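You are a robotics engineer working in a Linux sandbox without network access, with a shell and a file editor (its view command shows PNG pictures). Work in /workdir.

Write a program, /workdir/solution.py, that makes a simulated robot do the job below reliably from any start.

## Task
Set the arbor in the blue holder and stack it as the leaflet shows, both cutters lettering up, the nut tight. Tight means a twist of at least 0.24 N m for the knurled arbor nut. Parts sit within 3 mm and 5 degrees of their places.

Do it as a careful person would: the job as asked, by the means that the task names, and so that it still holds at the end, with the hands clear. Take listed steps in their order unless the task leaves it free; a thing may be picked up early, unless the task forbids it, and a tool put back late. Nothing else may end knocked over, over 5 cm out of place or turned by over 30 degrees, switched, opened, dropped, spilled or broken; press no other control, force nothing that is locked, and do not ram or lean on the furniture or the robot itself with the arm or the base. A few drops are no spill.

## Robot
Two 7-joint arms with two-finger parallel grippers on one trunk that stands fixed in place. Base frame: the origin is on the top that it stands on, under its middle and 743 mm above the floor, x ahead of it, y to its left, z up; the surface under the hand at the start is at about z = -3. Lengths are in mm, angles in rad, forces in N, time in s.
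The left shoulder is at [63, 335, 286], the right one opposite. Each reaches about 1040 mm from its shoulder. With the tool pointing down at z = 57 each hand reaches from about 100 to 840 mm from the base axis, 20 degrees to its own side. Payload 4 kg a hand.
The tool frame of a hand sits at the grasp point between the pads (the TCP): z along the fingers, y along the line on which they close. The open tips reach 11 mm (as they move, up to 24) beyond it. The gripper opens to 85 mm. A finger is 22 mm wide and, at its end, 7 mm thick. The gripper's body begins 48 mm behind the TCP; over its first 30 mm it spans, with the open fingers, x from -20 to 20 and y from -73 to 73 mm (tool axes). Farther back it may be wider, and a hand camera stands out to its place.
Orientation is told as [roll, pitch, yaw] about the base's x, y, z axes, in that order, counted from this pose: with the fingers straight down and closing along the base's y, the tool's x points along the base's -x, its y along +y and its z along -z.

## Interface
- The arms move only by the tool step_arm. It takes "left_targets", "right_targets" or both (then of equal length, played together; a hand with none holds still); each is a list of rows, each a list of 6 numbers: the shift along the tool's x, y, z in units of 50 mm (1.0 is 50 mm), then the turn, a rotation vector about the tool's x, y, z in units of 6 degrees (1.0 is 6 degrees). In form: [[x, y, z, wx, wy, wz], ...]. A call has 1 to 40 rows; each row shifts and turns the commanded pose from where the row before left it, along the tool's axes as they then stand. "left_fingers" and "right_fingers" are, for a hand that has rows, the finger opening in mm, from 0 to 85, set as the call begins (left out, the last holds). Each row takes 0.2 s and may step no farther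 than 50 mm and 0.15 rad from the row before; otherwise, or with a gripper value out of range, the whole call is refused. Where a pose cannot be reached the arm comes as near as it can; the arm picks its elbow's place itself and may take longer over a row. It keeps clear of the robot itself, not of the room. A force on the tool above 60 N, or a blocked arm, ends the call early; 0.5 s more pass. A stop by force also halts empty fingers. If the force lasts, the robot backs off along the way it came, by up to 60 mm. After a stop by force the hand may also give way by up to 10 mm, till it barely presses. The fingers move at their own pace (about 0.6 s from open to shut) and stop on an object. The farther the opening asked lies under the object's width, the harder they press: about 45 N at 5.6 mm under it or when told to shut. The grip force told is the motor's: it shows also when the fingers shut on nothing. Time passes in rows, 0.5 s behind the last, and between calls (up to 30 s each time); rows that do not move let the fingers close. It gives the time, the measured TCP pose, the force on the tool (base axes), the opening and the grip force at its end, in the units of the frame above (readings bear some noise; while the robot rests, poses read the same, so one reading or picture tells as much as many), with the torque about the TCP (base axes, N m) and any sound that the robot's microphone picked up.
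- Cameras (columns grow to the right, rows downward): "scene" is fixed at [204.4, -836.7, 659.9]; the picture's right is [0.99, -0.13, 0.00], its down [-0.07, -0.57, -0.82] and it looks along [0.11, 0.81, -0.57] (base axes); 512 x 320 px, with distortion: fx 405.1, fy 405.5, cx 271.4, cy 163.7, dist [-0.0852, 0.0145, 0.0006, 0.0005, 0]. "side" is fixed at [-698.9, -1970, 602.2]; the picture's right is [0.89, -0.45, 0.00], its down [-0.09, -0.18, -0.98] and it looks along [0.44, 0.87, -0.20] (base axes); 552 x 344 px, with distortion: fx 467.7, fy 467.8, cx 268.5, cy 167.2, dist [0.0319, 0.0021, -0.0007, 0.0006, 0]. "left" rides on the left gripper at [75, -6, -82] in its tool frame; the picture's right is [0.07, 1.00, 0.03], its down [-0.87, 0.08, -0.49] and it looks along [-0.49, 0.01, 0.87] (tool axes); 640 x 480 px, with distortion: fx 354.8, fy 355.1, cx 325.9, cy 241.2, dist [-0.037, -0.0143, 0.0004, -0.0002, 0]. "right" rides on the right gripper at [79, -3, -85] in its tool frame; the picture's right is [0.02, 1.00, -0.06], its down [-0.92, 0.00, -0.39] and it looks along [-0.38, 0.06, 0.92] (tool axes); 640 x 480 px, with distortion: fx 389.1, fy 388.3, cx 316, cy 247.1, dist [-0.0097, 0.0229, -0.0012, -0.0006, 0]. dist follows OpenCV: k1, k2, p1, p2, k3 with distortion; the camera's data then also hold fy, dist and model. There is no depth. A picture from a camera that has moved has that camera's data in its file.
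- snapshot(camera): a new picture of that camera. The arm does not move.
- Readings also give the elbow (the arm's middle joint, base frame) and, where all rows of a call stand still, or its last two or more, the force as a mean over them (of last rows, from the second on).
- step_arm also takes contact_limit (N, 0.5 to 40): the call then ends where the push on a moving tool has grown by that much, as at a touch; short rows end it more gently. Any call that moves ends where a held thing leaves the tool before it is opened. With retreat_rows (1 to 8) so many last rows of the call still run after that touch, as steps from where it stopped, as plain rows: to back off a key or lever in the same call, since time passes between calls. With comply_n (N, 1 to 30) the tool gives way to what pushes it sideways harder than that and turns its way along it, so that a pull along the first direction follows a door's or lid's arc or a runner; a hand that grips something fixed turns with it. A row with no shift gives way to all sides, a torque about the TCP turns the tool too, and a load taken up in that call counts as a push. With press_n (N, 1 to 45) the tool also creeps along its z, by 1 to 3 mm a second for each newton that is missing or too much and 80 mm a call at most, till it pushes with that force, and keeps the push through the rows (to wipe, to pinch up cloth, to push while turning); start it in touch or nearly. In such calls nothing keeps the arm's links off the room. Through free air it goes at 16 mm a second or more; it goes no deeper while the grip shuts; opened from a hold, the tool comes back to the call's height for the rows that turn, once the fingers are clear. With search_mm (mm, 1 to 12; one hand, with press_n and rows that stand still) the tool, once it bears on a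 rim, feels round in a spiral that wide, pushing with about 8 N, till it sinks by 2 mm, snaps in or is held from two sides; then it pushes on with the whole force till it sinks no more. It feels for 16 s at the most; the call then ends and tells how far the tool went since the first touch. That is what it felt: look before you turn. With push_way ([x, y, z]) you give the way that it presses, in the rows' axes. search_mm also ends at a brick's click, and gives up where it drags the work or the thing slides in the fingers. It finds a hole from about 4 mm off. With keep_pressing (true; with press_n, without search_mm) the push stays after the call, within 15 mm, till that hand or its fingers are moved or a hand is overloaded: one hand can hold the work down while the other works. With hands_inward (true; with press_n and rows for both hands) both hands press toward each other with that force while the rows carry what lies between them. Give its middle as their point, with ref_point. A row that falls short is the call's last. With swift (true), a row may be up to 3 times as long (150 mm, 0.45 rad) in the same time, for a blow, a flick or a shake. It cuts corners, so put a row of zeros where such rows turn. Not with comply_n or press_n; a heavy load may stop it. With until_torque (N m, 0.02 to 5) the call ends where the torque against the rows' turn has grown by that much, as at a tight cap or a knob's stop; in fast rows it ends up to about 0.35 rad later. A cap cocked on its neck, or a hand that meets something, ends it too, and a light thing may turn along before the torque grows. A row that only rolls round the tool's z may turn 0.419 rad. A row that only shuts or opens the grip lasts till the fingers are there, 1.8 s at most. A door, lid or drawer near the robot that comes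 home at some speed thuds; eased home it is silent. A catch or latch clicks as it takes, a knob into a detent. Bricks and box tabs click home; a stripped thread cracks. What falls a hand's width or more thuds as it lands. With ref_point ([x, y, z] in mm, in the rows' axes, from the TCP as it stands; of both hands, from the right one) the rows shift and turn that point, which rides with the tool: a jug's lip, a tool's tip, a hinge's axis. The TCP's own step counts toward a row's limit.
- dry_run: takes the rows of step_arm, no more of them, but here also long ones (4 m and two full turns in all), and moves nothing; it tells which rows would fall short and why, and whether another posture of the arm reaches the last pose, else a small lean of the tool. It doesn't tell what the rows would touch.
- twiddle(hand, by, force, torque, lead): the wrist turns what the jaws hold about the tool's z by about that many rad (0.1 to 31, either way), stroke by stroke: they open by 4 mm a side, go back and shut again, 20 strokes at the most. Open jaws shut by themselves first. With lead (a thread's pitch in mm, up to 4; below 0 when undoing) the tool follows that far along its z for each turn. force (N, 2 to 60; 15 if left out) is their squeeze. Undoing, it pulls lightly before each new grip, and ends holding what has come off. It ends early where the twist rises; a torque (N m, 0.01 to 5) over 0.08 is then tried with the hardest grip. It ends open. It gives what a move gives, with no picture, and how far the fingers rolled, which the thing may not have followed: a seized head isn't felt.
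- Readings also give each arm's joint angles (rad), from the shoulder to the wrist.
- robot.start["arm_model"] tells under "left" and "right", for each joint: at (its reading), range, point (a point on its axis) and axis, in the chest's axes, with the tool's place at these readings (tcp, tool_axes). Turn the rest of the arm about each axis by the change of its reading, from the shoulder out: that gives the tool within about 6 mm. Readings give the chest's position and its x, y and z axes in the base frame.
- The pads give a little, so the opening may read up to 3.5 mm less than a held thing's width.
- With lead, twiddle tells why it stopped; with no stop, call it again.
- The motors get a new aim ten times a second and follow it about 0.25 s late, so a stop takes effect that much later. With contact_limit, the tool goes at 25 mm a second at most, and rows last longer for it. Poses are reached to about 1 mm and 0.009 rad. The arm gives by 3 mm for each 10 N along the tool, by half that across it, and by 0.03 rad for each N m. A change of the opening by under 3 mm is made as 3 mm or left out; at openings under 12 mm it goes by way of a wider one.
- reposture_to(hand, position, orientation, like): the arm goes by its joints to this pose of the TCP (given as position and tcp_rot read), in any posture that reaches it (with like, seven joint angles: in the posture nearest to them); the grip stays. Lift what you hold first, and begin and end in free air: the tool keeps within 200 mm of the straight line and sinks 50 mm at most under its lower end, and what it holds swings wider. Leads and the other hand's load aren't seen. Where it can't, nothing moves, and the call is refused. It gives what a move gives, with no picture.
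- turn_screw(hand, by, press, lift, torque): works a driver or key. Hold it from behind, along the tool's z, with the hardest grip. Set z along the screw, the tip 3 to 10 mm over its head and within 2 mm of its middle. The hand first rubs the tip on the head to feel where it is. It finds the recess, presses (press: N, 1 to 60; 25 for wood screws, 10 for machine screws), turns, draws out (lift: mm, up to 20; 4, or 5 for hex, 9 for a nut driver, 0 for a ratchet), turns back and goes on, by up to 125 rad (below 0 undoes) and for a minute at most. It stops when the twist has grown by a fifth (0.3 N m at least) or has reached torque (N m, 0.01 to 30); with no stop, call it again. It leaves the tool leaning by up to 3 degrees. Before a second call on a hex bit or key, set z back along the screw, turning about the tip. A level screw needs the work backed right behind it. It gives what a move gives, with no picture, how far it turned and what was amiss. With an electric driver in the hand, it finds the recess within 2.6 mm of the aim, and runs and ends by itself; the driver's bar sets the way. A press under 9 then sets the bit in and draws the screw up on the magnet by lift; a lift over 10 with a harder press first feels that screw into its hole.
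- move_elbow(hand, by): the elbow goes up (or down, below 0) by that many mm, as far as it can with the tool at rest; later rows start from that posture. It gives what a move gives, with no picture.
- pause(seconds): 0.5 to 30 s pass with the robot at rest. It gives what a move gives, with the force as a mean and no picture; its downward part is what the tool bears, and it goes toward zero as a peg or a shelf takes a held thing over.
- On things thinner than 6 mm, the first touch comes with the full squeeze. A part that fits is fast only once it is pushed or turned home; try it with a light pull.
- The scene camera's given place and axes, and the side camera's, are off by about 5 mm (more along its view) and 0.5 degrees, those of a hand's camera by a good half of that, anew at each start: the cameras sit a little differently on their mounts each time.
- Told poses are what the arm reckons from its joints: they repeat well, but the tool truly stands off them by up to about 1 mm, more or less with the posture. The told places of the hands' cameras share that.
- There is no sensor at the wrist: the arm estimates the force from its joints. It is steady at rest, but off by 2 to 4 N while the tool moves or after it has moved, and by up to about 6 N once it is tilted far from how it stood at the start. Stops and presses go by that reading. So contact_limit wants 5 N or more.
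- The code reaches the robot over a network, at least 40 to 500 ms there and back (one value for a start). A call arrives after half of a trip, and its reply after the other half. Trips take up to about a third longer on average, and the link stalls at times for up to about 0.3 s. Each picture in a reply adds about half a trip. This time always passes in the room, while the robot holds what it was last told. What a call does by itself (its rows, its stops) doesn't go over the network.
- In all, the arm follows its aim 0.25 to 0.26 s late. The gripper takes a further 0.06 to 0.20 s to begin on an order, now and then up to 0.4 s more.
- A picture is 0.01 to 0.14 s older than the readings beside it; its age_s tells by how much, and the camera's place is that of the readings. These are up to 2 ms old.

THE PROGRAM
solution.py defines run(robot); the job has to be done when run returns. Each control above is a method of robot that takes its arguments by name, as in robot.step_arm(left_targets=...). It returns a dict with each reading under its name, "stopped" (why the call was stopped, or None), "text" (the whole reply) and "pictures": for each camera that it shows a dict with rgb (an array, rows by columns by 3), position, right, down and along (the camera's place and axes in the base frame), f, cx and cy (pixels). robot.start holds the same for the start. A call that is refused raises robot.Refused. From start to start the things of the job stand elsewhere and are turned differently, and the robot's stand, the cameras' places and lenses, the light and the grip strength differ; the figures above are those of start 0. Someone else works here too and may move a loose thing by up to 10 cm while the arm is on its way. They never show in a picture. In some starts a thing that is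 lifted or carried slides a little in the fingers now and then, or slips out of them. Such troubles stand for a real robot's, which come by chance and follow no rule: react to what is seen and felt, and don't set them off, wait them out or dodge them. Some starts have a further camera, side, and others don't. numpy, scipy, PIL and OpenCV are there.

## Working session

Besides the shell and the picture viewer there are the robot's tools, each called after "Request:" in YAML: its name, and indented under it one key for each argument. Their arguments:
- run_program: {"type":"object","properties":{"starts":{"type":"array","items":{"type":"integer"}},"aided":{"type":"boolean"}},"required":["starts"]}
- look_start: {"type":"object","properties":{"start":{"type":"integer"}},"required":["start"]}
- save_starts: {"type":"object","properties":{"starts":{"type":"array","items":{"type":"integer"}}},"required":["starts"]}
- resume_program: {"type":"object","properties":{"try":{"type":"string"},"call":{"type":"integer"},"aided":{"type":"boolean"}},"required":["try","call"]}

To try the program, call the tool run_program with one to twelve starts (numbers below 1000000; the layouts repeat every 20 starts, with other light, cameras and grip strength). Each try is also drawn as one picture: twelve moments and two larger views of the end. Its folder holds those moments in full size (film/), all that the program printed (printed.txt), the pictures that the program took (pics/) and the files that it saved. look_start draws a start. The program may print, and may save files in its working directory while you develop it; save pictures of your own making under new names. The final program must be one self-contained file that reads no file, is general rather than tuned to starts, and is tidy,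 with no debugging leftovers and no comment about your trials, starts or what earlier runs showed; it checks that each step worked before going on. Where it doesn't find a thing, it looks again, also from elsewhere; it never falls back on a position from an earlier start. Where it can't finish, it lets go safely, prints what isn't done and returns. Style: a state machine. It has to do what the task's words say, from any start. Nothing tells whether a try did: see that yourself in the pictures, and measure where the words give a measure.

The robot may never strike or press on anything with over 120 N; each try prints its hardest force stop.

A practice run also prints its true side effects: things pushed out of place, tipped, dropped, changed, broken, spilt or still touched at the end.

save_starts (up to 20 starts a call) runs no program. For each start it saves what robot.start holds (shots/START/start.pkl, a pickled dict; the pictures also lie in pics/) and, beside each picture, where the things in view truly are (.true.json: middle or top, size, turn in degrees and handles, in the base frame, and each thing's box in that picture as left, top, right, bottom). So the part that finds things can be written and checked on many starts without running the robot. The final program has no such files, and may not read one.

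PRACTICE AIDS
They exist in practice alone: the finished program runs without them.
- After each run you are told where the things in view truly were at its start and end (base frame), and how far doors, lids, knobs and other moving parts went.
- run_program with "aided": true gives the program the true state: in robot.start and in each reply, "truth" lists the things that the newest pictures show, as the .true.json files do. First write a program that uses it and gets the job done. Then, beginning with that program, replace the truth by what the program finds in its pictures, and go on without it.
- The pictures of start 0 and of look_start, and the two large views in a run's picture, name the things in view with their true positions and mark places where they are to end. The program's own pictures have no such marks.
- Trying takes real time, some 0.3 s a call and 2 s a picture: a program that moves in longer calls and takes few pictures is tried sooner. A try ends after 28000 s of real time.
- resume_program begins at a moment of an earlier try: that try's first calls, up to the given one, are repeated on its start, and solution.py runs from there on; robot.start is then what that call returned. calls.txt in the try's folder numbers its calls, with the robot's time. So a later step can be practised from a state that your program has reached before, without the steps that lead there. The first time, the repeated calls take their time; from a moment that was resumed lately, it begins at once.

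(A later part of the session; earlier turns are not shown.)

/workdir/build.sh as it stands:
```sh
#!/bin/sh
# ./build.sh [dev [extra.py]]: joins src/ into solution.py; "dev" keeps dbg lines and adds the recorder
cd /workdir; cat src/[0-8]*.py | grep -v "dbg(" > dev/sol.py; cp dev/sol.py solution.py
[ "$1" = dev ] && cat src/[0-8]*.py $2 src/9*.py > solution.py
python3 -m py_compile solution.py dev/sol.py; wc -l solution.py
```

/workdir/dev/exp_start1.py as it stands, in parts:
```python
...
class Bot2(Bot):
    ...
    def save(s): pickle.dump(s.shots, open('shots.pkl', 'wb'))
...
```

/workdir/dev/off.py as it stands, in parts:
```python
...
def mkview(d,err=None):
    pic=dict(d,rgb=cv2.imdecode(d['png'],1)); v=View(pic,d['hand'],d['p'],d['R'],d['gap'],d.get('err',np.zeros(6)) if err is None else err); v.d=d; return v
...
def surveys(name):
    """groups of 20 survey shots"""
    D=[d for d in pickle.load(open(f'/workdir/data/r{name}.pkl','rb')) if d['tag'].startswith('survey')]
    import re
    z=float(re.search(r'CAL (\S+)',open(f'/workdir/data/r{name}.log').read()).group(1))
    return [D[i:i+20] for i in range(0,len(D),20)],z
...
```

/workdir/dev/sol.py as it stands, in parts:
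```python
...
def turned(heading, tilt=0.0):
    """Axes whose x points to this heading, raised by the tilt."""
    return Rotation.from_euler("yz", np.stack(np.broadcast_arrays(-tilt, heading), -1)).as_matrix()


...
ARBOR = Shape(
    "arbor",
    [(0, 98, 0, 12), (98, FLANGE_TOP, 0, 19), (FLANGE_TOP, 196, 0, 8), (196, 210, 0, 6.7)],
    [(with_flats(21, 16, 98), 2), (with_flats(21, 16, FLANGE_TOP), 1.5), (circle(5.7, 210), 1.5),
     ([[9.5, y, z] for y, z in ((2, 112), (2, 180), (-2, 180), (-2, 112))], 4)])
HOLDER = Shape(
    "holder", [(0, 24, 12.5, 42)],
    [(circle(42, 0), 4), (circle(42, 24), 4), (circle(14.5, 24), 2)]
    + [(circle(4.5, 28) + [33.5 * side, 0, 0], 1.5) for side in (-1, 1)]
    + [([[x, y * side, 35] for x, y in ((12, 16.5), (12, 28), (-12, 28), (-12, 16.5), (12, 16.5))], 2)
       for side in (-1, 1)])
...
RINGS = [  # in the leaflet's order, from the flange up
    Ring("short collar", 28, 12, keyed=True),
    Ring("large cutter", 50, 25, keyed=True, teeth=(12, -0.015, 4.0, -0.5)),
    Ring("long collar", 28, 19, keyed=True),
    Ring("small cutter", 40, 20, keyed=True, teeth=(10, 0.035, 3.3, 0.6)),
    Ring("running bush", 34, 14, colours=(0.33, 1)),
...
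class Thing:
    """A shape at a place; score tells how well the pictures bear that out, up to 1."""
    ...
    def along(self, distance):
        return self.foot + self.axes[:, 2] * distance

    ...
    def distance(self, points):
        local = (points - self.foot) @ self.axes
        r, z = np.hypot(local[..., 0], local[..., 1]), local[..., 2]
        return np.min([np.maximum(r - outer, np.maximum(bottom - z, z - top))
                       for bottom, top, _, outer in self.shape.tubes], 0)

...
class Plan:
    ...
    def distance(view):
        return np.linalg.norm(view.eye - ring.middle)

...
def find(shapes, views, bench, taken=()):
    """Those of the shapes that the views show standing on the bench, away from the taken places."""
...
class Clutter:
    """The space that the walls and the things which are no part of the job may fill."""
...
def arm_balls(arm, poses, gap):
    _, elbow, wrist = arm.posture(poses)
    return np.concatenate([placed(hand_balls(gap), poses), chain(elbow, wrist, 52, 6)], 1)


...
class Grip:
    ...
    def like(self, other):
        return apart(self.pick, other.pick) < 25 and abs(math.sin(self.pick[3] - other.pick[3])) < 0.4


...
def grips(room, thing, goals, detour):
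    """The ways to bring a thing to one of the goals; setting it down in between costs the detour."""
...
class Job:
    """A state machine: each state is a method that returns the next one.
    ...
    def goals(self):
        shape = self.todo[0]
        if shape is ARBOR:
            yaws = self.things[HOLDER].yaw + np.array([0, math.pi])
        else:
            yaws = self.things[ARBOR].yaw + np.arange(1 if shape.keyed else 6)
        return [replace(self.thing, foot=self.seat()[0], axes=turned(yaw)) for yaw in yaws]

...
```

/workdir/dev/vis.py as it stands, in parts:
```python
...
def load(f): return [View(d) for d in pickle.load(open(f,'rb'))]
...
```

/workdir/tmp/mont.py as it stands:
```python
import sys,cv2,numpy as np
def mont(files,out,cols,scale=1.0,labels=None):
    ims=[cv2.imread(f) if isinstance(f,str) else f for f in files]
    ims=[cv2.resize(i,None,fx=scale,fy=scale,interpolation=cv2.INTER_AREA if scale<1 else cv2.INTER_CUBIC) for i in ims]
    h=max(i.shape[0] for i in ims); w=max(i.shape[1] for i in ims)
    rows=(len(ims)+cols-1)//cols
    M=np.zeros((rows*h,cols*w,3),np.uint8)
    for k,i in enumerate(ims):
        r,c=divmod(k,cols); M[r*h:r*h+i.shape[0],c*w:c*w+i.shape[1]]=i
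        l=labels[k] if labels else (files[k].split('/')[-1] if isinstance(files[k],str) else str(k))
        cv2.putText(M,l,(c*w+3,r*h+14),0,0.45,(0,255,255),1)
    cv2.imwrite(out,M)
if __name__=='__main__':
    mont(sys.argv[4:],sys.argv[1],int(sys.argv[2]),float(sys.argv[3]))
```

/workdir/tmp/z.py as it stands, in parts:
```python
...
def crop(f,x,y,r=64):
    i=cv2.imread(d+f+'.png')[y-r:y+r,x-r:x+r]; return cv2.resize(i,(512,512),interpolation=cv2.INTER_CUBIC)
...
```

```bash
cd /workdir && cat src/80_job.py src/99_dev.py
```

```text
# ---------------------------------------------------------------- the job

PATIENCE = 12  # setbacks with one part before the job is given up
NUDGES = [0.07, -0.07, 0, 0.14, -0.14, 0.22, -0.22]  # turns that are tried where a part catches
FIRM_PUSH = 18  # N; a harder one would slide the part in the fingers
TORQUE = 0.45  # N m, well over the 0.24 that counts as tight


class Job:
    """A state machine: each state is a method that returns the next one.

    The work begins with stow -> survey -> locate, and ends with finish. Each part goes through
    choose -> approach -> grasp -> carry -> fit [-> tighten] -> inspect.
    A part that does not stand plainly on the bench takes locate -> search -> choose.
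    One that has to be righted or taken anew takes grasp [-> upend] -> park.
    Any trouble leads to recover and a new survey; trouble that does not end leads to let_go.
    """

    def __init__(self, robot):
        self.robot = robot
        self.arms = [Arm(robot, hand) for hand in ("left", "right")]
        self.room = Room(self.arms)
        self.things = self.room.things
        self.todo = [ARBOR] + RINGS
        self.arm = None  # the arm that is out of its rest
        self.grip = None
        self.load = None  # what the fingers hold, in the tool's frame
        self.sighted = None  # the load as the hand's camera last showed it
        self.views = []  # pictures of the loose things as they now stand
        self.lost_at = np.zeros(3)  # where a search for the next part begins
        self.fumbled = []  # grips on the next part that ended in trouble
        self.setbacks = 0

    def run(self):
        state = self.stow
        while state:
            try:
                state = state()
            except (Trouble, self.robot.Refused) as trouble:
                print(f"{state.__name__}: {trouble}")
                self.setbacks += 1
                if state == self.let_go:
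                    break
                state = self.recover if self.setbacks < PATIENCE + 3 else self.let_go
        if self.todo:
            print("Not done, still to be fitted:", ", ".join(shape.name for shape in self.todo))
        else:
            print("The arbor is stacked and its nut is tight.")

    # ---- helpers

    @property
    def thing(self):
        return self.things[self.todo[0]]

    @property
    def held(self):
        return self.load.moved(*self.arm.frame)

    @property
    def holding(self):
        return abs(self.arm.gap - self.grip.width) < 4.5

    def use(self, arm):
        """Bring this arm over the bench, and the other one to its rest."""
        if arm is not self.arm:
            if self.arm:
                self.come_back()
                self.arm.reposture(self.arm.rest)
            self.arm = None
            if arm:
                arm.reposture(arm.ready)
                self.arm = arm

    def come_back(self):
        """Bring the working arm to its ready pose, in its usual posture."""
        arm = self.arm
        try:
            if self.grip and arm.pose[2] < 250:
                arm.move(self.over(arm.pose))
            arm.travel(self.way_to(arm.ready, arm.gap))
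        except Trouble:
            arm.withdraw()
        arm.reposture(arm.ready)

    def way_to(self, pose, gap):
        path = self.room.route(self.arm, self.arm.pose, pose, gap, self.load)
        if path is None:
            raise Trouble(f"the {self.arm.hand} hand finds no way")
        return path

    def go(self, pose, gap=None):
        path = self.way_to(pose, gap or self.arm.gap)
        self.arm.travel(path, gap=gap)
        self.arm.raise_elbow()
        self.arm.settle(path[-1])

    def over(self, pose):
        """The pose from which the hand comes straight down to this one."""
        return np.r_[pose[:2], max(self.room.bench + 190, pose[2] + 85), pose[3:]]

    def seat(self):
        """Where the next part's foot belongs, and the height at which it enters."""
        if self.todo[0] is ARBOR:
            return self.things[HOLDER].along(-ARBOR_SINKS), self.things[HOLDER].along(HOLDER.height + 11)[2]
        arbor = self.things[ARBOR]
        level = FLANGE_TOP + sum(self.things[ring].height for ring in RINGS if ring not in self.todo)
        return arbor.along(level), arbor.along(arbor.height)[2]

    def goals(self):
        shape = self.todo[0]
        if shape is ARBOR:
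            yaws = self.things[HOLDER].yaw + np.array([0, math.pi])
        else:
            yaws = self.things[ARBOR].yaw + np.arange(1 if shape.keyed else 6)
        return [replace(self.thing, foot=self.seat()[0], axes=turned(yaw)) for yaw in yaws]

    def entry(self, load, goal):
        """The pose from which a load is lowered to its seat."""
        return raised(delivery_pose(load, goal), self.seat()[1] + 15 - goal.foot[2])

    def spot(self, arm, load):
        """Where to set a load down; after each setback somewhere else."""
        return parking(self.room, arm, load, [380, 0, self.room.bench] + polar(100, 2.4 * self.setbacks))

    def onward(self, grip):
        """The hand's way once it has taken the next thing with this grip, or None."""
        if grip.swivelling:
            return upending(self.thing, grip.pick)
        end = (self.entry(grip.load, grip.goal) if grip.goal
               else self.over(delivery_pose(grip.load, self.spot(grip.arm, grip.load))))
        return self.room.route(grip.arm, self.over(grip.pick), end, grip.opening, grip.load)

    def confirm(self):
        """Look at the next thing from close by; tells whether the chosen grip still suits it."""
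        view, before = self.arm.look(), self.thing
        if not view.shows(before):
            return True
        near = refine(before, [view], leeway(across=2))
        dbg('NEAR', near.foot, round(near.score, 2))
        if near.score < (SEEN if apart(near.foot, before.foot) < 4 else SURE):
            raise Trouble(f"the {before.shape.name} is not where it was")
        if apart(near.foot, before.foot) < 3:  # within the cameras' errors, so the mean is best
            near = near.shifted((before.foot - near.foot) / 2)
        self.views.append(view)
        if before.standing and (before.shape.keyed or before.shape.faces_differ):
            spun = keyed_round(fit_standing(near, self.views), self.views)
            near = spun.shifted(near.middle - spun.middle)
            dbg('SPUN', round(math.degrees(spun.yaw)), spun.upright, round(spun.score, 2))
        self.things[before.shape] = near
        self.grip.pick[:3] += near.middle - before.middle
        if np.linalg.norm((near.axes - before.axes)[:, 0 if before.shape.keyed else 2:]) < 0.3:
            return True
        self.setbacks += 1
        return False

    def watch_load(self):
        """Follow the load if it has slid in the fingers."""
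        if not self.holding:
            raise Trouble(f"the {self.arm.hand} hand has lost what it held")
        view, before = self.arm.look(), self.sighted.moved(*self.arm.frame)
        still = refine(before, [view], leeway(across=0.4, up=0.4, spin=0.015))
        freedom = leeway(across=1.2, up=1.2, lean=0.04, spin=0.07 * before.shape.keyed)
        slid = best_of(refine(before.shifted(-UP * depth), [view], freedom) for depth in (0, 3, 6, 9))
        dbg('LOAD', (slid.middle - before.middle) @ self.arm.tool, np.degrees(Rotation.from_matrix(slid.axes @ before.axes.T).as_rotvec()) @ self.arm.tool, round(still.score, 2), round(slid.score, 2), 'SLID' * (slid.score > max(SEEN, 1.25 * still.score)))
        if slid.score > max(SEEN, 1.25 * still.score):
            self.load = self.held.within(before.foot, before.axes).moved(slid.foot, slid.axes).within(*self.arm.frame)
            self.sighted = slid.within(*self.arm.frame)

    def release(self):
        self.arm.fingers(self.grip.width + 16)
        self.load = None
        self.arm.move(self.over(self.arm.pose))

    def tick_off(self, seated):
        self.things[self.todo.pop(0)] = seated
        self.fumbled, self.setbacks = [], 0

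    # ---- states

    def stow(self):
        """Get both arms out of each other's way."""
        for arm in self.arms:
            arm.withdraw()
        for arm in sorted(self.arms, key=lambda arm: -arm.side * arm.pose[1]):
            arm.reposture(arm.rest)
        return self.survey

    def survey(self):
        """Look over the whole bench with both hands, after each setback from other places."""
        self.views = []
        change = np.array([0, 0, 15, 10, 0.05]) * [0, 1, -1][self.setbacks % 3]
        if self.arm:
            self.come_back()
        for arm in sorted(self.arms, key=lambda arm: arm is not self.arm):
            self.use(arm)
            for lookout in LOOKOUTS + change:
                arm.move(arm.lookout(*lookout), gap=85)
                self.views.append(arm.look())
            arm.reposture(arm.ready)
        if self.room.bench is None:
            self.room.bench, errors = calibrate(self.views)
            for arm in self.arms:
                arm.mount_error = errors[arm.hand]
            dbg('CAL', self.room.bench, errors)
        return self.locate

    def locate(self):
        """Find the standing parts and the obstacles in the survey's pictures."""
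        for loose in self.todo:
            self.things.pop(loose, None)
        wanted = self.todo + [HOLDER] * (HOLDER not in self.things)
        self.things.update(find(wanted, self.views, self.room.bench, [thing.foot for thing in self.things.values()]))
        for f in self.things.values(): dbg('FOUND', f.shape.name, f.foot, f.upright, round(math.degrees(f.yaw)), round(f.score, 2))
        if HOLDER not in self.things:
            raise Trouble("the holder is not to be seen")
        if self.todo == RINGS:
            self.things[ARBOR] = key_side(self.things[ARBOR], self.views)
        self.room.clutter = Clutter(self.views, self.room.bench, self.things.values())
        return self.choose if self.todo[0] in self.things and self.thing.score > SURE else self.search

    def search(self):
        """Look for the next part over its seat, and lying or leaning wherever something unknown is."""
        shape, (seat, top) = self.todo[0], self.seat()
        fits = [fit_on_axis(shape, self.views, seat, top)]
        if shape in self.things:
            fits.append(self.things.pop(shape))
        if best_of(fits).score < SURE:
            places = self.room.clutter.hiding_places(self.lost_at)
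            unclaimed = np.min([thing.distance(places + 5 * UP) for thing in self.things.values()], 0) > 3
            fits += rummage(shape, self.views, places[unclaimed])
        found = best_of(fits)
        for f in sorted(fits, key=lambda f: -f.score)[:4]: dbg('SEARCH', f.middle, f.axes[:, 2], round(math.degrees(f.yaw)), round(f.score, 2))
        if found.score < SEEN:
            raise Trouble(f"the {shape.name} is not to be seen")
        self.things[shape] = found
        self.room.clutter = Clutter(self.views, self.room.bench, self.things.values())
        if shape is not NUT and found.upright and np.linalg.norm(found.foot - seat) < 2.5:
            self.tick_off(replace(found, foot=seat))
        return self.choose

    def choose(self):
        """Settle on a hand and a grip that get the next part to its seat, or at least nearer to it."""
        if not self.todo or self.setbacks >= PATIENCE:
            return self.finish
        if self.todo[0] not in self.things:
            return self.survey
        options = grips(self.room, self.thing, self.goals(), 15 + 10 * self.setbacks)
        options.sort(key=lambda grip: grip.cost + 3 * (grip.arm is not self.arm)
                     + 30 * sum(grip.like(other) for other in self.fumbled))
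        for grip in options[:40]:
            over, onward = self.over(grip.pick), self.onward(grip)
            if onward is None:
                continue
            self.use(grip.arm)
            there = self.room.route(grip.arm, grip.arm.pose, over, grip.opening)
            if there is not None and grip.arm.can_pass(np.vstack([there, grip.pick, onward])):
                self.grip = grip
                self.things[self.todo[0]] = grip.load.moved(grip.pick[:3], tool_axes(grip.pick))
                dbg('GRIP', grip.arm.hand, round(grip.cost), grip.pick, grip.opening, 'straight' if grip.goal else 'via the bench')
                return self.approach
        raise Trouble(f"there is no way to take the {self.todo[0].name}")

    def approach(self):
        """Bring the open hand over the part and see that it is still there."""
        self.go(self.over(self.grip.pick), self.grip.opening)
        return self.grasp if self.confirm() else self.choose

    def grasp(self):
        """Go down by feel, shut the fingers, check the width between them, and lift."""
        arm = self.arm
        if arm.feel(raised(self.grip.pick, 45), 8, step=5) or arm.feel(self.grip.pick, 8):
            raise Trouble("the fingers met something on the way down")
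        arm.settle(self.grip.pick)
        if not self.confirm():
            arm.move(self.over(arm.pose))
            return self.choose
        arm.fingers(0)
        if not self.holding:
            raise Trouble(f"the fingers missed the {self.thing.shape.name}")
        self.load = self.thing.within(*arm.frame)
        self.load.foot[1] -= self.load.middle[1]
        if self.grip.swivelling:
            return self.upend
        if self.todo == [NUT] and self.thing.upright and ARBOR in self.room.column(self.thing):
            return self.tighten
        freedom = leeway(across=1.2, up=1.2, lean=0.02, spin=0.04 * self.load.shape.keyed)
        self.sighted = refine(self.held, [arm.look()], freedom).within(*arm.frame)
        dbg('BASE', self.sighted.middle - self.load.middle, np.degrees(Rotation.from_matrix(self.sighted.axes @ self.load.axes.T).as_rotvec()), round(self.sighted.score, 2))
        arm.move(self.over(arm.pose))
        return self.carry if self.grip.goal else self.park

    def upend(self):
        """Raise the toppled arbor in a light grip, in which it swivels, and see how it hangs then."""
        arm = self.arm
        arm.fingers(arm.gap - 1.8)
        arm.travel(upending(self.held, arm.pose))
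        arm.fingers(0)
        hanging = fit_hanging(swivels(self.held, self.held.along(SPINDLE_GRIP - 6), 120)[50:], arm.look())
        dbg('UPENDED', hanging.along(SPINDLE_GRIP) - self.held.along(SPINDLE_GRIP), hanging.axes[:, 2] @ arm.tool, hanging.score)
        self.load = self.sighted = hanging.within(*arm.frame)
        return self.park

    def park(self):
        """Set the load down on a free spot of the bench."""
        arm = self.arm
        self.watch_load()
        goal = self.spot(arm, self.load)
        self.go(self.over(delivery_pose(self.load, goal)))
        self.watch_load()
        put = delivery_pose(self.load, goal)
        if not arm.feel(raised(put, 15), 8, step=5):
            arm.feel(raised(put, -8), 6, step=1.5)
        dbg('PARK', self.held.foot - goal.foot)
        if self.held.foot[2] > goal.foot[2] + 12:
            raise Trouble("the spot on the bench is not free")
        self.release()
        self.things[goal.shape], self.views, self.lost_at = goal, [], goal.middle
        self.setbacks += 1
        return self.choose if goal.standing else self.survey

    def carry(self):
        """Bring the load over its seat and line it up."""
        self.go(self.entry(self.load, self.grip.goal))
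        self.watch_load()
        self.arm.settle(self.entry(self.load, self.grip.goal))
        return self.fit

    def fit(self):
        """Lower the load to its seat by feel, turning it to and fro where it catches."""
        arm, goal = self.arm, self.grip.goal
        put = delivery_pose(self.load, goal)
        short = 0 if goal.shape is ARBOR else standoff(put[None], self.things[ARBOR], arm.gap)[0]
        push, caught, nudges = 10, math.inf, []
        while True:
            arm.feel(raised(arm.pose, goal.foot[2] - self.held.foot[2] + (short or -7)), push)
            foot = self.held.foot
            dbg('FIT', push, short, foot - goal.foot, round(math.degrees(wrap(self.held.yaw - goal.yaw))))
            if foot[2] - goal.foot[2] < short + (12 if goal.shape is NUT else 5):
                return self.tighten if goal.shape is NUT else self.inspect
            if foot[2] < caught - 5:
                caught, nudges = foot[2], [wrap(self.held.yaw - goal.yaw)] + NUDGES
            if not nudges:
                if foot[2] < self.seat()[1] - 35:  # well on its way, where it may slide home by itself
                    self.release()
                raise Trouble(f"the {goal.shape.name} does not go home")
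            turn, push = nudges.pop(0), FIRM_PUSH
            arm.move(arm.nearest(delivery_pose(self.load, replace(goal.spun(turn), foot=foot + 3 * UP))))

    def tighten(self):
        """Run the nut down its thread until the twist has risen to the torque."""
        arm, seat = self.arm, self.seat()[0]
        to_go = self.held.foot[2] - seat[2]
        home, self.load = arm.pose[2] - to_go, None
        for _ in range(6):
            reply = self.robot.twiddle(hand=arm.hand, by=10, force=15, torque=TORQUE, lead=PITCH)
            to_go -= abs(reply["fingers rolled"]) * PITCH / math.tau
            stopped = arm.read(reply)
            dbg('TWIST', stopped, round(arm.pose[2] - home, 1), round(to_go, 1))
            if stopped and "rose to the torque" in stopped and to_go < 2.5:
                return self.inspect
            if stopped:
                raise Trouble(f"the nut stopped short of its seat: {stopped}")
            arm.move(np.r_[seat[:2], home + max(to_go, 0), arm.pose[3], 0])
        raise Trouble("the nut turns without coming tight")

    def inspect(self):
        """Let go of the part and see that it sits where it belongs."""
        goal = self.grip.goal or self.goals()[0]
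        self.release()
        seen = refine(goal, [self.arm.look()], leeway(across=1, spin=0.02))
        dbg('SET', seen.foot - goal.foot, round(math.degrees(wrap(seen.yaw - goal.yaw)), 1), round(seen.score, 2))
        if seen.score < 0.15:
            raise Trouble(f"the {goal.shape.name} does not show on its seat")
        self.tick_off(goal)
        return self.choose

    def recover(self):
        """Set down what is still in the fingers, and get the hand up and out of the way."""
        arm = self.arm
        if arm is None:
            return self.stow
        self.lost_at = arm.pose[:3]
        self.fumbled += [self.grip] if self.grip else []
        if self.load:
            arm.fingers(0)
            self.load = self.load if self.holding else None
        if self.grip and not self.load:
            arm.fingers(self.grip.opening)
        self.come_back()
        return self.park if self.load else self.survey if self.todo and self.setbacks < PATIENCE else self.finish

    def let_go(self):
        """The last resort: lower the load until something bears it, and open the fingers."""
        if self.load:
            self.arm.feel(raised(self.arm.pose, self.room.bench - self.arm.pose[2]), 8)
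            self.release()

    def finish(self):
        """Leave the hands clear of the work."""
        self.use(None)


def run(robot):
    cv2.setNumThreads(1)
    Job(robot).run()


# ---- DEV RECORDER
import pickle as _pk, time as _tm, traceback as _tb
np.set_printoptions(precision=2, suppress=True, linewidth=200)
_S = []; _L = open('log.txt', 'w'); _TAG = ['']
def dbg(*a): print(*a, file=_L, flush=True)
def _look(self):
    r = self.robot.snapshot(camera=self.hand); pic = r['pictures'][self.hand]
    d = {k: v for k, v in pic.items() if k != 'rgb'}
    d.update(png=cv2.imencode('.png', np.array(pic['rgb']))[1], hand=self.hand, p=self.pose[:3].copy(), R=self.tool, gap=self.gap, truth=r.get('truth'), tag=_TAG[0], err=self.mount_error)
    _S.append(d); dbg('   shot', len(_S) - 1)
    return View(pic, self.hand, self.pose[:3], self.tool, self.gap, self.mount_error)
Arm.look = _look
_read0 = Arm.read
def _read(self, reply):
    s = _read0(self, reply)
    self.force, self.torque, self.joints = (np.array(reply[f"{self.hand}_{n}"], float) for n in ("contact_force", "torque", "joint angles"))
    dbg(f"   t{reply['t']} {self.hand[0]}", self.pose[:3], np.round(self.pose[3:], 3).tolist(), 'lean %.3f' % self.tool[2, 1], 'g', self.gap, 'F', self.force, 'T', self.torque, 'q', self.joints, (s or '')[:110], reply.get('sound', '') or '')
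    x = [l for l in reply['text'].split('\n') if not l.startswith(('left_', 'right_', 't:', 'right joints', 'left joints', 'chest', 'stopped')) and l.strip()] if 'text' in reply and reply['t'] > 0 else []
    if x: dbg('      TXT', ' | '.join(x)[:300])
    return s
Arm.read = _read
def _wrap_state(name):
    f = getattr(Job, name)
    def g(self):
        _TAG[0] = name + ' ' + (self.todo[0].name if self.todo else ''); dbg('STATE', _TAG[0])
        try: return f(self)
        except Exception as e: dbg('TROUBLE', e); raise
    g.__name__ = name; setattr(Job, name, g)
for _n in 'stow survey locate search choose approach grasp upend park carry fit tighten inspect recover let_go finish'.split(): _wrap_state(_n)
_run0 = run
def run(robot):
    t = _tm.time()
    try: _run0(robot)
    except BaseException: print(_tb.format_exc()[-200:]); dbg(_tb.format_exc())
    finally: _pk.dump(_S, open('shots.pkl', 'wb')); print('real', round(_tm.time() - t), 'pics', len(_S))
```

```bash
cd /workdir && sed -n 100,330p runs/040_start208/calls.txt | tr '\n' ';' | cut -c1-6000; ls runs/040_start208/film
```

```text
100 237.5 s step_arm;101 237.6 s snapshot;102 243.6 s step_arm;103 248.6 s step_arm;104 249.8 s step_arm;105 250.0 s snapshot;106 251.8 s step_arm;107 251.9 s snapshot;108 254.1 s step_arm;109 259.0 s step_arm;110 260.2 s step_arm;111 260.4 s snapshot;112 268.6 s step_arm;113 270.3 s step_arm;114 271.9 s step_arm;115 272.1 s snapshot;116 272.6 s dry_run;117 276.7 s step_arm;118 277.9 s step_arm;119 278.0 s snapshot;120 284.1 s step_arm;121 288.9 s step_arm;122 290.2 s step_arm;123 290.3 s snapshot;124 291.7 s step_arm;125 293.7 s step_arm;126 297.6 s step_arm;127 299.0 s reposture_to;128 300.7 s step_arm;129 301.5 s reposture_to;130 306.8 s step_arm;131 306.9 s snapshot;132 309.2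 s step_arm;133 309.4 s snapshot;134 311.5 s step_arm;135 311.6 s snapshot;136 314.6 s step_arm;137 314.7 s snapshot;138 316.9 s step_arm;139 317.0 s snapshot;140 319.3 s step_arm;141 319.5 s snapshot;142 322.0 s step_arm;143 322.1 s snapshot;144 324.7 s step_arm;145 324.8 s snapshot;146 327.6 s step_arm;147 327.7 s snapshot;148 330.2 s step_arm;149 330.4 s snapshot;150 337.6 s reposture_to;151 339.3 s step_arm;152 340.2 s reposture_to;153 343.1 s reposture_to;154 346.0 s reposture_to;155 351.2 s step_arm;156 351.4 s snapshot;157 353.7 s step_arm;158 353.9 s snapshot;159 356.0 s step_arm;160 356.1 s snapshot;161 359.1 s step_arm;162 359.2 s snapshot;163 361.3 s step_arm;164 361.5 s snapshot;165 363.8 s step_arm;166 363.9 s snapshot;167 366.5 s step_arm;168 366.6 s snapshot;169 369.2 s step_arm;170 369.3 s snapshot;171 372.1 s step_arm;172 372.2 s snapshot;173 374.7 s step_arm;174 374.9 s snapshot;175 382.1 s reposture_to;176 397.2 s step_arm;177 398.1 s reposture_to;178 401.0 s reposture_to;179 403.9 s reposture_to;180 404.1 s dry_run;181 410.4 s step_arm;182 410.5 s snapshot;183 417.2 s step_arm;184 421.9 s step_arm;185 423.1 s step_arm;186 423.2 s snapshot;187 425.9 s step_arm;188 426.0 s snapshot;189 428.2 s step_arm;190 435.3 s step_arm;191 436.6 s step_arm;192 437.8 s step_arm;193 437.9 s snapshot;194 446.4 s step_arm;195 448.1 s step_arm;196 449.7 s step_arm;197 449.8 s snapshot;198 450.3 s dry_run;199 453.8 s step_arm;200 455.1 s step_arm;201 456.3 s step_arm;202 456.5 s snapshot;203 462.8 s step_arm;204 467.4 s step_arm;205 468.7 s step_arm;206 469.9 s step_arm;207 470.0 s snapshot;208 472.2 s step_arm;209 472.3 s snapshot;210 474.5 s step_arm;211 479.5 s step_arm;212 480.7 s step_arm;213 482.4 s step_arm;214 484.0 s step_arm;215 486.7 s step_arm;216 487.6 s reposture_to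;217 489.3 s step_arm;218 490.2 s reposture_to;219 495.4 s step_arm;220 495.6 s snapshot;221 497.9 s step_arm;222 498.0 s snapshot;223 500.1 s step_arm;224 500.3 s snapshot;225 503.2 s step_arm;226 503.4 s snapshot;227 505.5 s step_arm;228 505.6 s snapshot;229 508.0 s step_arm;230 508.1 s snapshot;231 510.6 s step_arm;232 510.8 s snapshot;233 513.3 s step_arm;234 513.6 s snapshot;235 516.4 s step_arm;236 516.5 s snapshot;237 519.0 s step_arm;238 519.2 s snapshot;239 526.4 s reposture_to;240 528.1 s step_arm;241 529.0 s reposture_to;242 531.9 s reposture_to;243 534.7 s reposture_to;244 540.0 s step_arm;245 540.1 s snapshot;246 542.5 s step_arm;247 542.6 s snapshot;248 544.7 s step_arm;249 544.9 s snapshot;250 547.8 s step_arm;251 547.9 s snapshot;252 550.1 s step_arm;253 550.2 s snapshot;254 552.7 s step_arm;255 552.8 s snapshot;256 555.4 s step_arm;257 555.5 s snapshot;258 558.1 s step_arm;259 558.2 s snapshot;260 560.9 s step_arm;261 561.1 s snapshot;262 563.6 s step_arm;263 563.8 s snapshot;264 571.0 s reposture_to;265 582.2 s dry_run;266 585.4 s step_arm;267 586.7 s step_arm;268 586.8 s snapshot;269 593.2 s step_arm;270 595.7 s step_arm;271 596.9 s step_arm;272 598.8 s step_arm;273 602.0 s step_arm;274 603.0 s reposture_to;275 604.6 s step_arm;276 605.5 s reposture_to;277 610.3 s step_arm;278 610.5 s snapshot;279 612.8 s step_arm;280 613.0 s snapshot;281 615.1 s step_arm;282 615.2 s snapshot;283 618.2 s step_arm;284 618.3 s snapshot;285 620.4 s step_arm;286 620.6 s snapshot;287 622.9 s step_arm;288 623.0 s snapshot;289 625.6 s step_arm;290 625.7 s snapshot;291 628.3 s step_arm;292 628.4 s snapshot;293 631.1 s step_arm;294 631.3 s snapshot;295 633.8 s step_arm;296 634.0 s snapshot;297 642.2 s reposture_to;298 643.9 s step_arm;299 644.8 s reposture_to;300 647.7 s reposture_to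;301 650.6 s reposture_to;302 655.5 s step_arm;303 655.6 s snapshot;304 657.9 s step_arm;305 658.1 s snapshot;306 660.2 s step_arm;307 660.4 s snapshot;308 663.3 s step_arm;309 663.4 s snapshot;310 665.6 s step_arm;311 665.7 s snapshot;312 668.0 s step_arm;313 668.2 s snapshot;314 670.7 s step_arm;315 670.9 s snapshot;316 673.4 s step_arm;317 673.5 s snapshot;318 676.3 s step_arm;319 676.4 s snapshot;320 678.9 s step_arm;321 679.1 s snapshot;322 687.3 s reposture_to;323 699.3 s step_arm;324 700.2 s reposture_to;325 703.1 s reposture_to;326 706.0 s reposture_to;327 706.2 s dry_run;328 709.0 s step_arm;329 710.3 s step_arm;330 711.6 s step_arm;
00_0s.png
01_48s.png
02_131s.png
03_197s.png
04_284s.png
05_446s.png
06_618s.png
07_967s.png
08_1134s.png
09_1325s.png
10_1644s.png
11_1834s.png
```

```bash
cd /workdir && cp solution.py dev/final_v2c.py && ./build.sh dev && cat get.sh lg.sh && ls runs/040_start208/pics | sed -n 195,215p
```

```text
1670 solution.py
#!/bin/sh
# ./get.sh prefix runs...: copies logs and shots to data/r<prefix><start>
p=$1; shift
for n in "$@"; do for d in /workdir/runs/${n}_start*; do s=${d##*start}; cp $(find $d -name shots.pkl) /workdir/data/r$p$s.pkl; cp $(find $d -name log.txt) /workdir/data/r$p$s.log; done; done
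#!/bin/sh
# ./lg.sh N [pattern]: condensed log
grep -v "^   \|^dry\|^STATE \(approach\|grasp\|carry\|fit\|inspect\|locate\|stow\)" /workdir/data/r$1.log | grep "${2:-.}" | sed 's/  */ /g' | cut -c1-130
332_right.json
332_right.png
334_right.json
334_right.png
336_right.json
336_right.png
344_left.json
344_left.png
346_left.json
346_left.png
348_left.json
348_left.png
350_left.json
350_left.png
352_left.json
352_left.png
354_left.json
354_left.png
356_left.json
356_left.png
358_left.json
```

```bash
cd /workdir && python3 - <<'E'
from PIL import Image
import glob
fs=['07_967s','08_1134s','09_1325s','05_446s']
ims=[Image.open(f'runs/040_start208/film/{f}.png') for f in fs]
print(ims[0].size)
w,h=ims[0].size
M=Image.new('RGB',(1400,1000))
for k,im in enumerate(ims):
    c=im.crop((int(w*.4),0,int(w*.9),int(h*.7))).resize((700,500),Image.LANCZOS)
    M.paste(c,((k%2)*700,(k//2)*500))
M.save('tmp/m208.png')
E
```

```text
(640, 400)
```

View /workdir/tmp/m208.png

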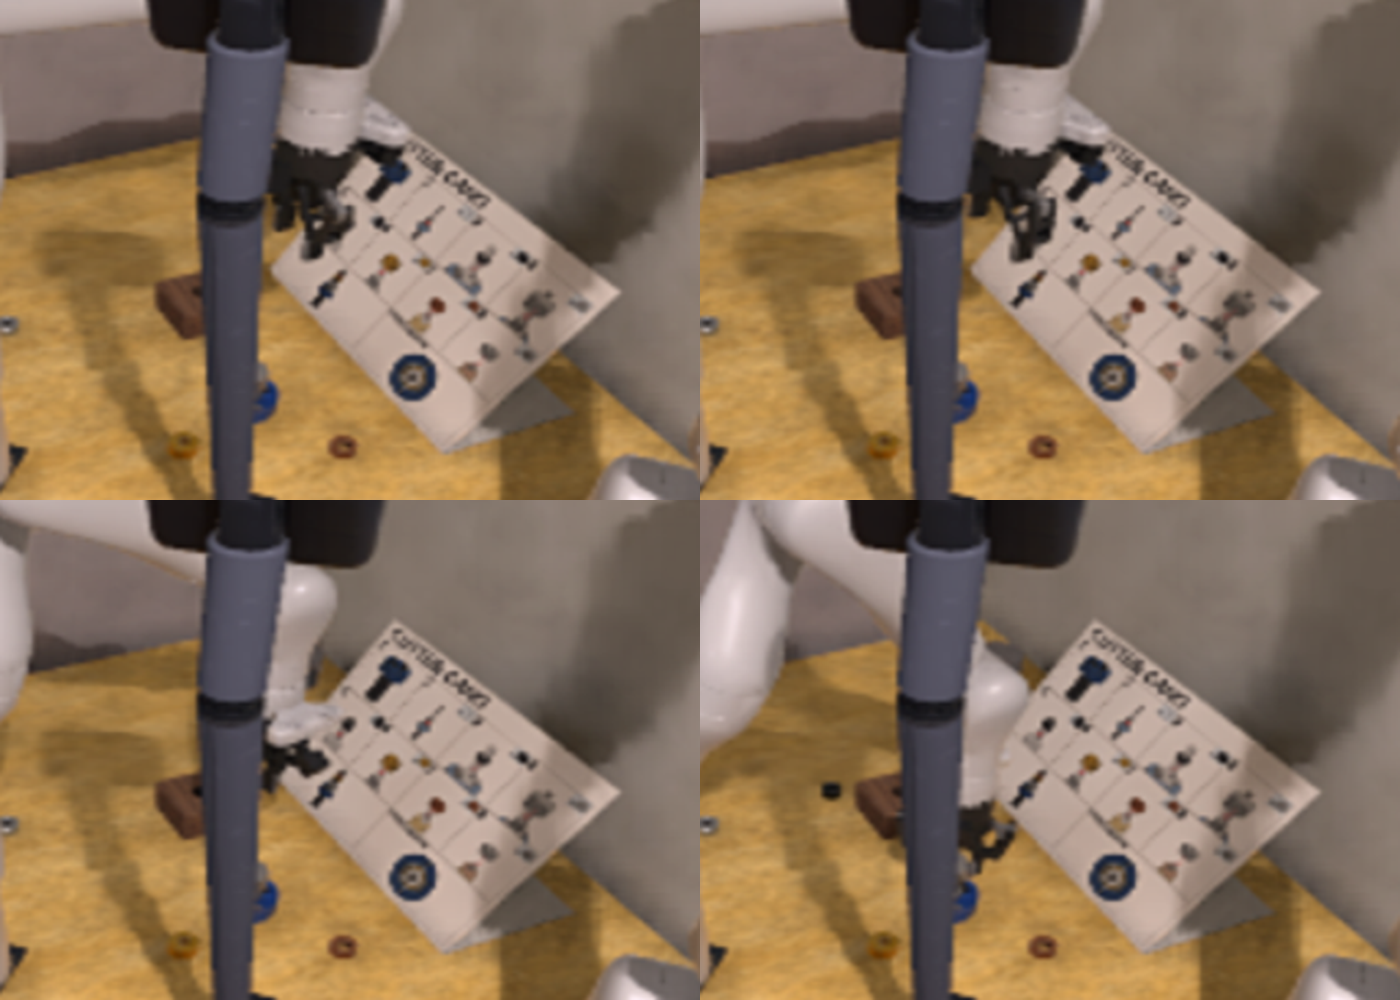

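Request:
resume_program:
  try: "040_start208"
  call: 218

```text
start 208: the program ran to its end; ended at 1900 s after 606 calls; force stops 0; side effects: none; picture: runs/041_start208/film.png
truly, at the start (base frame, mm): stub arbor middle [354.0, -2.0, 104.0], turned -67.0 degrees; short collar middle [254.0, 35.0, 5.0], turned -30.0 degrees; large slab cutter middle [84.0, -90.0, 12.0], turned 20.0 degrees; long collar middle [461.0, 290.0, 9.0], turned 51.0 degrees; small slab cutter middle [185.0, 114.0, 9.0], turned 32.0 degrees; running bush middle [255.0, -61.0, 6.0], turned -9.0 degrees; knurled arbor nut middle [322.0, 413.0, 8.0], turned 85.0 degrees; leaflet middle [509.0, -89.0, 134.0], turned -135.0 degrees; arbor block middle [451.0, 188.0, 26.0], turned -134.0 degrees
truly, at the end (base frame, mm): stub arbor middle [294.0, 75.0, 32.0], turned -133.0 degrees; short collar middle [294.0, 75.0, 43.0], turned -132.0 degrees; large slab cutter middle [294.0, 75.0, 62.0], turned -132.0 degrees; long collar middle [349.0, 96.0, 9.0], turned 153.0 degrees; small slab cutter middle [185.0, 114.0, 9.0], turned 32.0 degrees; running bush middle [255.0, -61.0, 6.0], turned -9.0 degrees; knurled arbor nut middle [322.0, 413.0, 8.0], turned 85.0 degrees
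search: the arbor is not to be seen
search: the arbor is not to be seen
search: the arbor is not to be seen
search: the arbor is not to be seen
search: the arbor is not to be seen
search: the arbor is not to be seen
search: the arbor is not to be seen
search: the arbor is not to be seen
search: the arbor is not to be seen
search: the arbor is not to be seen
search: the arbor is not to be seen
search: the arbor is not to be seen
Not done, still to be fitted: arbor, short collar, large cutter, long collar, small cutter, running bush, nut
real 2657 pics 240
```

```bash
cd /workdir; ./get.sh g 041; ls dev; md5sum solution.py dev/final_v2c.py; cat dev/off.py; cat src/10_shapes.py
```

```text
__pycache__
base.py
expA.py
expB.py
expC.py
exp_start1.py
final_v2c.py
off.py
room.py
sol.py
stop1.py
vis.py
04b8f944623b8de1e1386c08974a49d4  solution.py
f7b4529cfe85e2aa85940ecd15d44d1a  dev/final_v2c.py
import sys,pickle,time,math,cv2,numpy as np
sys.path[:0]=['/workdir/dev','/workdir/tmp']
import sol; from sol import *
from mont import mont
np.set_printoptions(precision=2,suppress=True,linewidth=170)
TN={'arbor':'stub arbor','short collar':'short collar','long collar':'long collar','large cutter':'large slab cutter','small cutter':'small slab cutter','running bush':'running bush','nut':'knurled arbor nut'}
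def mkview(d,err=None):
    pic=dict(d,rgb=cv2.imdecode(d['png'],1)); v=View(pic,d['hand'],d['p'],d['R'],d['gap'],d.get('err',np.zeros(6)) if err is None else err); v.d=d; return v
def truth(D):
    T={}
    for d in D:
        for t in d['truth'] or []: T[t['name']]=t
    return T
def old(s):
    D=[d for d in pickle.load(open(f'/workdir/data/s{s}.pkl','rb')) if d['tag'] in('survey','spin')]
    z,E=pickle.load(open('/workdir/data/cal2.pkl','rb'))[s]
    return [mkview(d,E[d['hand']]) for d in D],truth(D),z
def overlay(th,v,size=300,pad=8,draw=True):
    e=th.shape.edges((v.eye-th.foot)@th.axes/th.scale); u=v.project(th.foot+th.scale*e[:,:3]@th.axes.T)
    c=(u.min(0)+u.max(0))/2; k=size/((u.max(0)-u.min(0)).max()+2*pad)
    im=cv2.warpAffine(v.rgb[...,::-1],np.array([[k,0,size/2-k*c[0]],[0,k,size/2-k*c[1]]]),(size,size),flags=cv2.INTER_CUBIC)
    if draw:
        for p in (u-c)*k+size/2: cv2.circle(im,(int(p[0]*8),int(p[1]*8)),6,(0,255,0),-1,cv2.LINE_AA,3)
    return im
def surveys(name):
    """groups of 20 survey shots"""
    D=[d for d in pickle.load(open(f'/workdir/data/r{name}.pkl','rb')) if d['tag'].startswith('survey')]
    import re
    z=float(re.search(r'CAL (\S+)',open(f'/workdir/data/r{name}.log').read()).group(1))
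    return [D[i:i+20] for i in range(0,len(D),20)],z
SH={s.name:s for s in [ARBOR]+RINGS}


# ---------------------------------------------------------------- the things of the job

def circle(radius, z):
    return polar(radius, np.linspace(0, math.tau, 49), z)


def with_flats(radius, half_width, z):
    line = circle(radius, z)
    line[:, 1] = np.clip(line[:, 1], -half_width, half_width)
    return line


def keyed_bore(radius, z):
    half_width, depth = 2.1, 10.1
    start = math.asin(half_width / radius)
    arc = polar(radius, np.linspace(start, math.tau - start, 40), z)
    return np.vstack([arc, [[depth, -half_width, z], [depth, half_width, z]], arc[:1]])


def toothed(radius, height, count, first_angle, depth, twist):
    """A cutter's outline on both faces and the edges of its helical teeth."""
    shares = np.add.outer(np.arange(count), [0, 0.04, 0.35, 0.7]).ravel() / count
    angles = np.r_[shares, 1] * math.tau + first_angle
    radii = np.resize(radius - depth * np.array([1, 0, 0.17, 0.58]), len(angles))
    helix = np.linspace(0, 1, 6)
    return ([polar(radii, angles, height), polar(radii, angles + twist, 0)]
            + [polar(radius, angle + twist * helix, height * (1 - helix)) for angle in angles[1::4]])


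def edge_points(line, spacing):
    """Evenly spaced points of a line in space, each followed by the line's direction there."""
    run = np.r_[0, np.cumsum(np.linalg.norm(np.diff(line, axis=0), axis=1))]
    at = np.linspace(0, run[-1], max(2, round(run[-1] / spacing)) + 1)
    ends = np.stack([np.interp(at, run, column) for column in line.T], 1)
    steps = np.diff(ends, axis=0)
    return np.hstack([ends[:-1] + steps / 2, steps / np.linalg.norm(steps, axis=1)[:, None]])


class Shape:
    """A turned thing in its own frame: z along its axis from its foot, x toward its key."""
    keyed, faces_differ, teeth, colours = True, False, (), ()

    def __init__(self, name, tubes, lines):
        self.name = name
        self.tubes = tubes  # (bottom, top, inner radius, outer radius)
        self.solids = tubes  # what hides its edges
        self.height = max(tube[1] for tube in tubes)
        self.radius = max(tube[3] for tube in tubes)
        self.rims = np.vstack([edge_points(np.array(line, float), gap) for line, gap in lines])

    def edges(self, eye):
        """The points of the rims and outlines that show from this eye."""
        found = [self.rims]
        for bottom, top, _, radius in self.tubes:
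            if apart(eye, UP) > 3 * radius:
                for side in (-1, 1):
                    angle = bearing(eye) + side * math.acos(radius / apart(eye, UP))
                    found.append(edge_points(polar(radius, angle, [bottom, top]), 2 + self.height / 70))
        points = np.vstack(found)
        rays = eye - points[:, :3]
        rays /= np.linalg.norm(rays, axis=1)[:, None]
        probes = points[:, None, :3] + rays[:, None] * np.geomspace(1, 2 * self.height, 24)[:, None]
        r, z = np.hypot(probes[..., 0], probes[..., 1]), probes[..., 2]
        hidden = np.zeros(len(points), bool)
        for bottom, top, inner, outer in self.solids:
            hidden |= ((bottom < z) & (z < top) & (inner < r) & (r < outer - 0.3)).any(1)
        return points[~hidden]


class Ring(Shape):
    """A part that goes on the arbor."""

    def __init__(self, name, diameter, height, bore=8.2, keyed=False, teeth=(), boss=(), colours=()):
        radius = diameter / 2
        self.bore, self.keyed, self.teeth, self.colours = bore, keyed, teeth, colours
        self.faces_differ = bool(teeth or boss)
        tubes = [(0, height, bore, radius)]
        if boss:  # its diameter and height
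            tubes = [(0, boss[1], bore, boss[0] / 2), (boss[1], height, bore, radius)]
        lines = [(keyed_bore(bore, z) if keyed else circle(bore, z), 1) for z in (0, height)]
        if teeth:
            lines += zip(toothed(radius, height, *teeth), [1.8, 1.8] + [4] * teeth[0])
        else:
            lines += [(circle(tube[3], z), 1.8) for tube in tubes for z in tube[:2]]
        super().__init__(name, tubes, lines)

    def on_spindle(self):
        """The shape as it shows with the arbor through it."""
        shape = copy.copy(self)
        shape.solids = self.tubes + [(0, 100, 0, 11.5)]
        return shape


FLANGE_TOP = 110
ARBOR_SINKS = 72  # how far the arbor's foot lies under the bench's top once it is seated
PITCH = 1.5
ARBOR = Shape(
    "arbor",
    [(0, 98, 0, 12), (98, FLANGE_TOP, 0, 19), (FLANGE_TOP, 196, 0, 8), (196, 210, 0, 6.7)],
    [(with_flats(21, 16, 98), 2), (with_flats(21, 16, FLANGE_TOP), 1.5), (circle(5.7, 210), 1.5),
     ([[9.5, y, z] for y, z in ((2, 112), (2, 180), (-2, 180), (-2, 112))], 4)])
HOLDER = Shape(
    "holder", [(0, 24, 12.5, 42)],
    [(circle(42, 0), 4), (circle(42, 24), 4), (circle(14.5, 24), 2)]
    + [(circle(4.5, 28) + [33.5 * side, 0, 0], 1.5) for side in (-1, 1)]
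    + [([[x, y * side, 35] for x, y in ((12, 16.5), (12, 28), (-12, 28), (-12, 16.5), (12, 16.5))], 2)
       for side in (-1, 1)])
NUT = Ring("nut", 34, 17, bore=7.2, boss=(26, 6), colours=(-1, 0.33))
RINGS = [  # in the leaflet's order, from the flange up
    Ring("short collar", 28, 12, keyed=True),
    Ring("large cutter", 50, 25, keyed=True, teeth=(12, -0.015, 4.0, -0.5)),
    Ring("long collar", 28, 19, keyed=True),
    Ring("small cutter", 40, 20, keyed=True, teeth=(10, 0.035, 3.3, 0.6)),
    Ring("running bush", 34, 14, colours=(0.33, 1)),
    NUT,
]


@dataclass
class Thing:
    """A shape at a place; score tells how well the pictures bear that out, up to 1."""
    shape: Shape
    foot: np.ndarray
    axes: np.ndarray
    scale: float = 1.0
    score: float = 0.0

    @property
    def height(self):
        return self.shape.height * self.scale

    @property
    def radius(self):
        return self.shape.radius * self.scale

    @property
    def yaw(self):
        return bearing(self.axes[:, 0])

    @property
    def upright(self):
        return self.axes[2, 2] > 0.995

    @property
    def standing(self):
        return abs(self.axes[2, 2]) > 0.995

    @property
    def middle(self):
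        return self.along(self.height / 2)

    def along(self, distance):
        return self.foot + self.axes[:, 2] * distance

    def flipped(self):
        return replace(self, foot=self.along(self.height), axes=self.axes * [1, -1, -1])

    def spun(self, angle):
        return replace(self, axes=self.axes @ turned(angle))

    def shifted(self, way):
        return replace(self, foot=self.foot + way)

    def resting(self, place):
        """The thing, turned as it is, with its middle over this place and its lowest point level with it."""
        return self.shifted(place - np.r_[self.middle[:2], np.vstack(self.hulls(0))[:, 2].min()])

    def hulls(self, margin):
        """For each of its tubes, points that enclose it with a margin."""
        return [self.foot + np.vstack([circle(outer + margin, bottom - margin),
                                       circle(outer + margin, top + margin)]) @ self.axes.T
                for bottom, top, _, outer in self.shape.tubes]

    def distance(self, points):
        local = (points - self.foot) @ self.axes
        r, z = np.hypot(local[..., 0], local[..., 1]), local[..., 2]
        return np.min([np.maximum(r - outer, np.maximum(bottom - z, z - top))
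                       for bottom, top, _, outer in self.shape.tubes], 0)

    def balls(self):
        return np.vstack([chain(self.along(bottom), self.along(top), outer, 2 + int((top - bottom) / 25))
                          for bottom, top, _, outer in self.shape.tubes])

    def moved(self, origin, axes):
        """Where it is when the frame that it is given in stands at this origin with these axes."""
        return replace(self, foot=origin + axes @ self.foot, axes=axes @ self.axes)

    def within(self, origin, axes):
        return self.moved(-axes.T @ origin, axes.T)
```

```bash
cd /workdir && grep -n -A9 dry_run runs/040_start208/calls.txt | sed -n '40,400p' | sed 's/^[0-9]*[-:]//' | tr '\n' ';' | sed 's/--;/\n/g; s/ s step_arm//g' | cut -c1-260; cat runs/040_start208/pics/268_*.json 2>/dev/null | head -c 900; ls runs/040_start208/pics | grep -E "^(26|27)" | grep png | tr '\n' ' '
```

```text
122 290.2;123 290.3 s snapshot;124 291.7;125 293.7;-;180 404.1 s dry_run;181 410.4;182 410.5 s snapshot;183 417.2;184 421.9;185 423.1;186 423.2 s snapshot;187 425.9;188 426.0 s snapshot;189 428.2;-;198 450.3 s dry_run;199 453.8;200 455.1;201 456.3;202 456.5 s 
{"position": [316.0, 183.3, 527.6], "right": [-0.9931, -0.1149, -0.0221], "down": [-0.1166, 0.9561, 0.2689], "along": [-0.0097, 0.2695, -0.963], "f": 400.2, "cx": 314.5, "cy": 237.1, "fy": 400.4, "dist": [-0.0161, -0.0015, 0.0001, 0.0007, 0], "model": "radial", "age_s": 0.035}260_left.png 262_left.png 264_left.png 266_left.png 268_left.png 270_left.png 272_left.png 274_left.png 
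```

```bash
cd /workdir && ./lg.sh g208 | head -20; cat > tmp/t208.py <<'E'
import sys; sys.path.insert(0,'/workdir/dev')
from off import *
S,z=surveys('g208'); views=[mkview(d) for d in S[0]]
class R: start=pickle.load(open('/workdir/shots/28/start.pkl','rb'))
job=Job(R); job.room.bench=z; job.views=views
job.todo=RINGS[2:]
job.things.update(find(job.todo+[HOLDER],views,z,[]))
H=job.things[HOLDER]; print(H.foot,math.degrees(H.yaw))
A=Thing(ARBOR,H.along(-72),turned(math.radians(-134))); job.things[ARBOR]=A
job.things[RINGS[0]]=Thing(RINGS[0],A.along(110),A.axes); job.things[RINGS[1]]=Thing(RINGS[1],A.along(122),A.axes)
job.room.clutter=Clutter(views,z,job.things.values())
for f in job.things.values(): print(f.shape.name,f.foot,round(math.degrees(f.yaw)),round(f.score,2),f.upright)
if __name__=='__main__':
  for n in range(1,12):
    options=grips(job.room,job.thing,job.goals(),15+10*n)
    options.sort(key=lambda g:g.cost+30*sum(g.like(o) for o in job.fumbled))
    g=options[0]; job.fumbled.append(g)
    b=arm_balls(g.arm,g.pick[None],g.opening)[0]
    print(n,g.arm.hand,round(g.cost),g.pick,g.opening,bool(g.goal),{s.name:round((t.distance(b[:,:3])-b[:,3]).min(),1) for s,t in job.things.items() if s in (ARBOR,HOLDER,RINGS[1])},round((job.room.clutter.distance(b[:,:3])-b[:,3]).min(),1))
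E
cd /workdir && python3 - < tmp/t208.py
```

```text
STATE survey arbor
CAL -0.4389285553518371 {'left': array([ 0.16, -0.79, -0.94, 0. , -0. , 0. ]), 'right': array([ 2.51, -0.91, -4.91, 0. , -0. , 0. 
FOUND long collar [348.97 96.57 -0.44] True 150 0.4
FOUND small cutter [185.07 114.1 -0.44] True 32 0.48
FOUND running bush [255.68 -60.23 -0.44] True -2 0.5
FOUND nut [322.31 412.97 -0.44] True 0 0.6
FOUND holder [294.67 74.98 -0.44] True -134 0.35
STATE search arbor
SEARCH [294.52 75.05 32.6 ] [0. 0. 1.] -122 0.17
SEARCH [468.61 231.87 33.05] [-0.69 -0.66 0.3 ] 62 0.15
SEARCH [478.14 243.2 23.61] [-0.75 -0.66 -0.03] -55 0.13
SEARCH [476.73 243.93 8.72] [-0.74 -0.67 0.08] 24 0.12
TROUBLE the arbor is not to be seen
STATE recover arbor
STATE survey arbor
FOUND holder [294.67 74.98 -0.44] True -134 0.35
FOUND long collar [348.8 96.7 -0.44] True 151 0.4
FOUND small cutter [185.12 114.28 -0.44] True 32 0.47
FOUND running bush [255.69 -60.12 -0.44] True -2 0.49
FOUND nut [322.27 412.89 -0.44] True -2 0.6Traceback (most recent call last):
  File "<stdin>", line 8, in <module>
KeyError: <sol.Shape object at 0x7f2ee28707d0>
```

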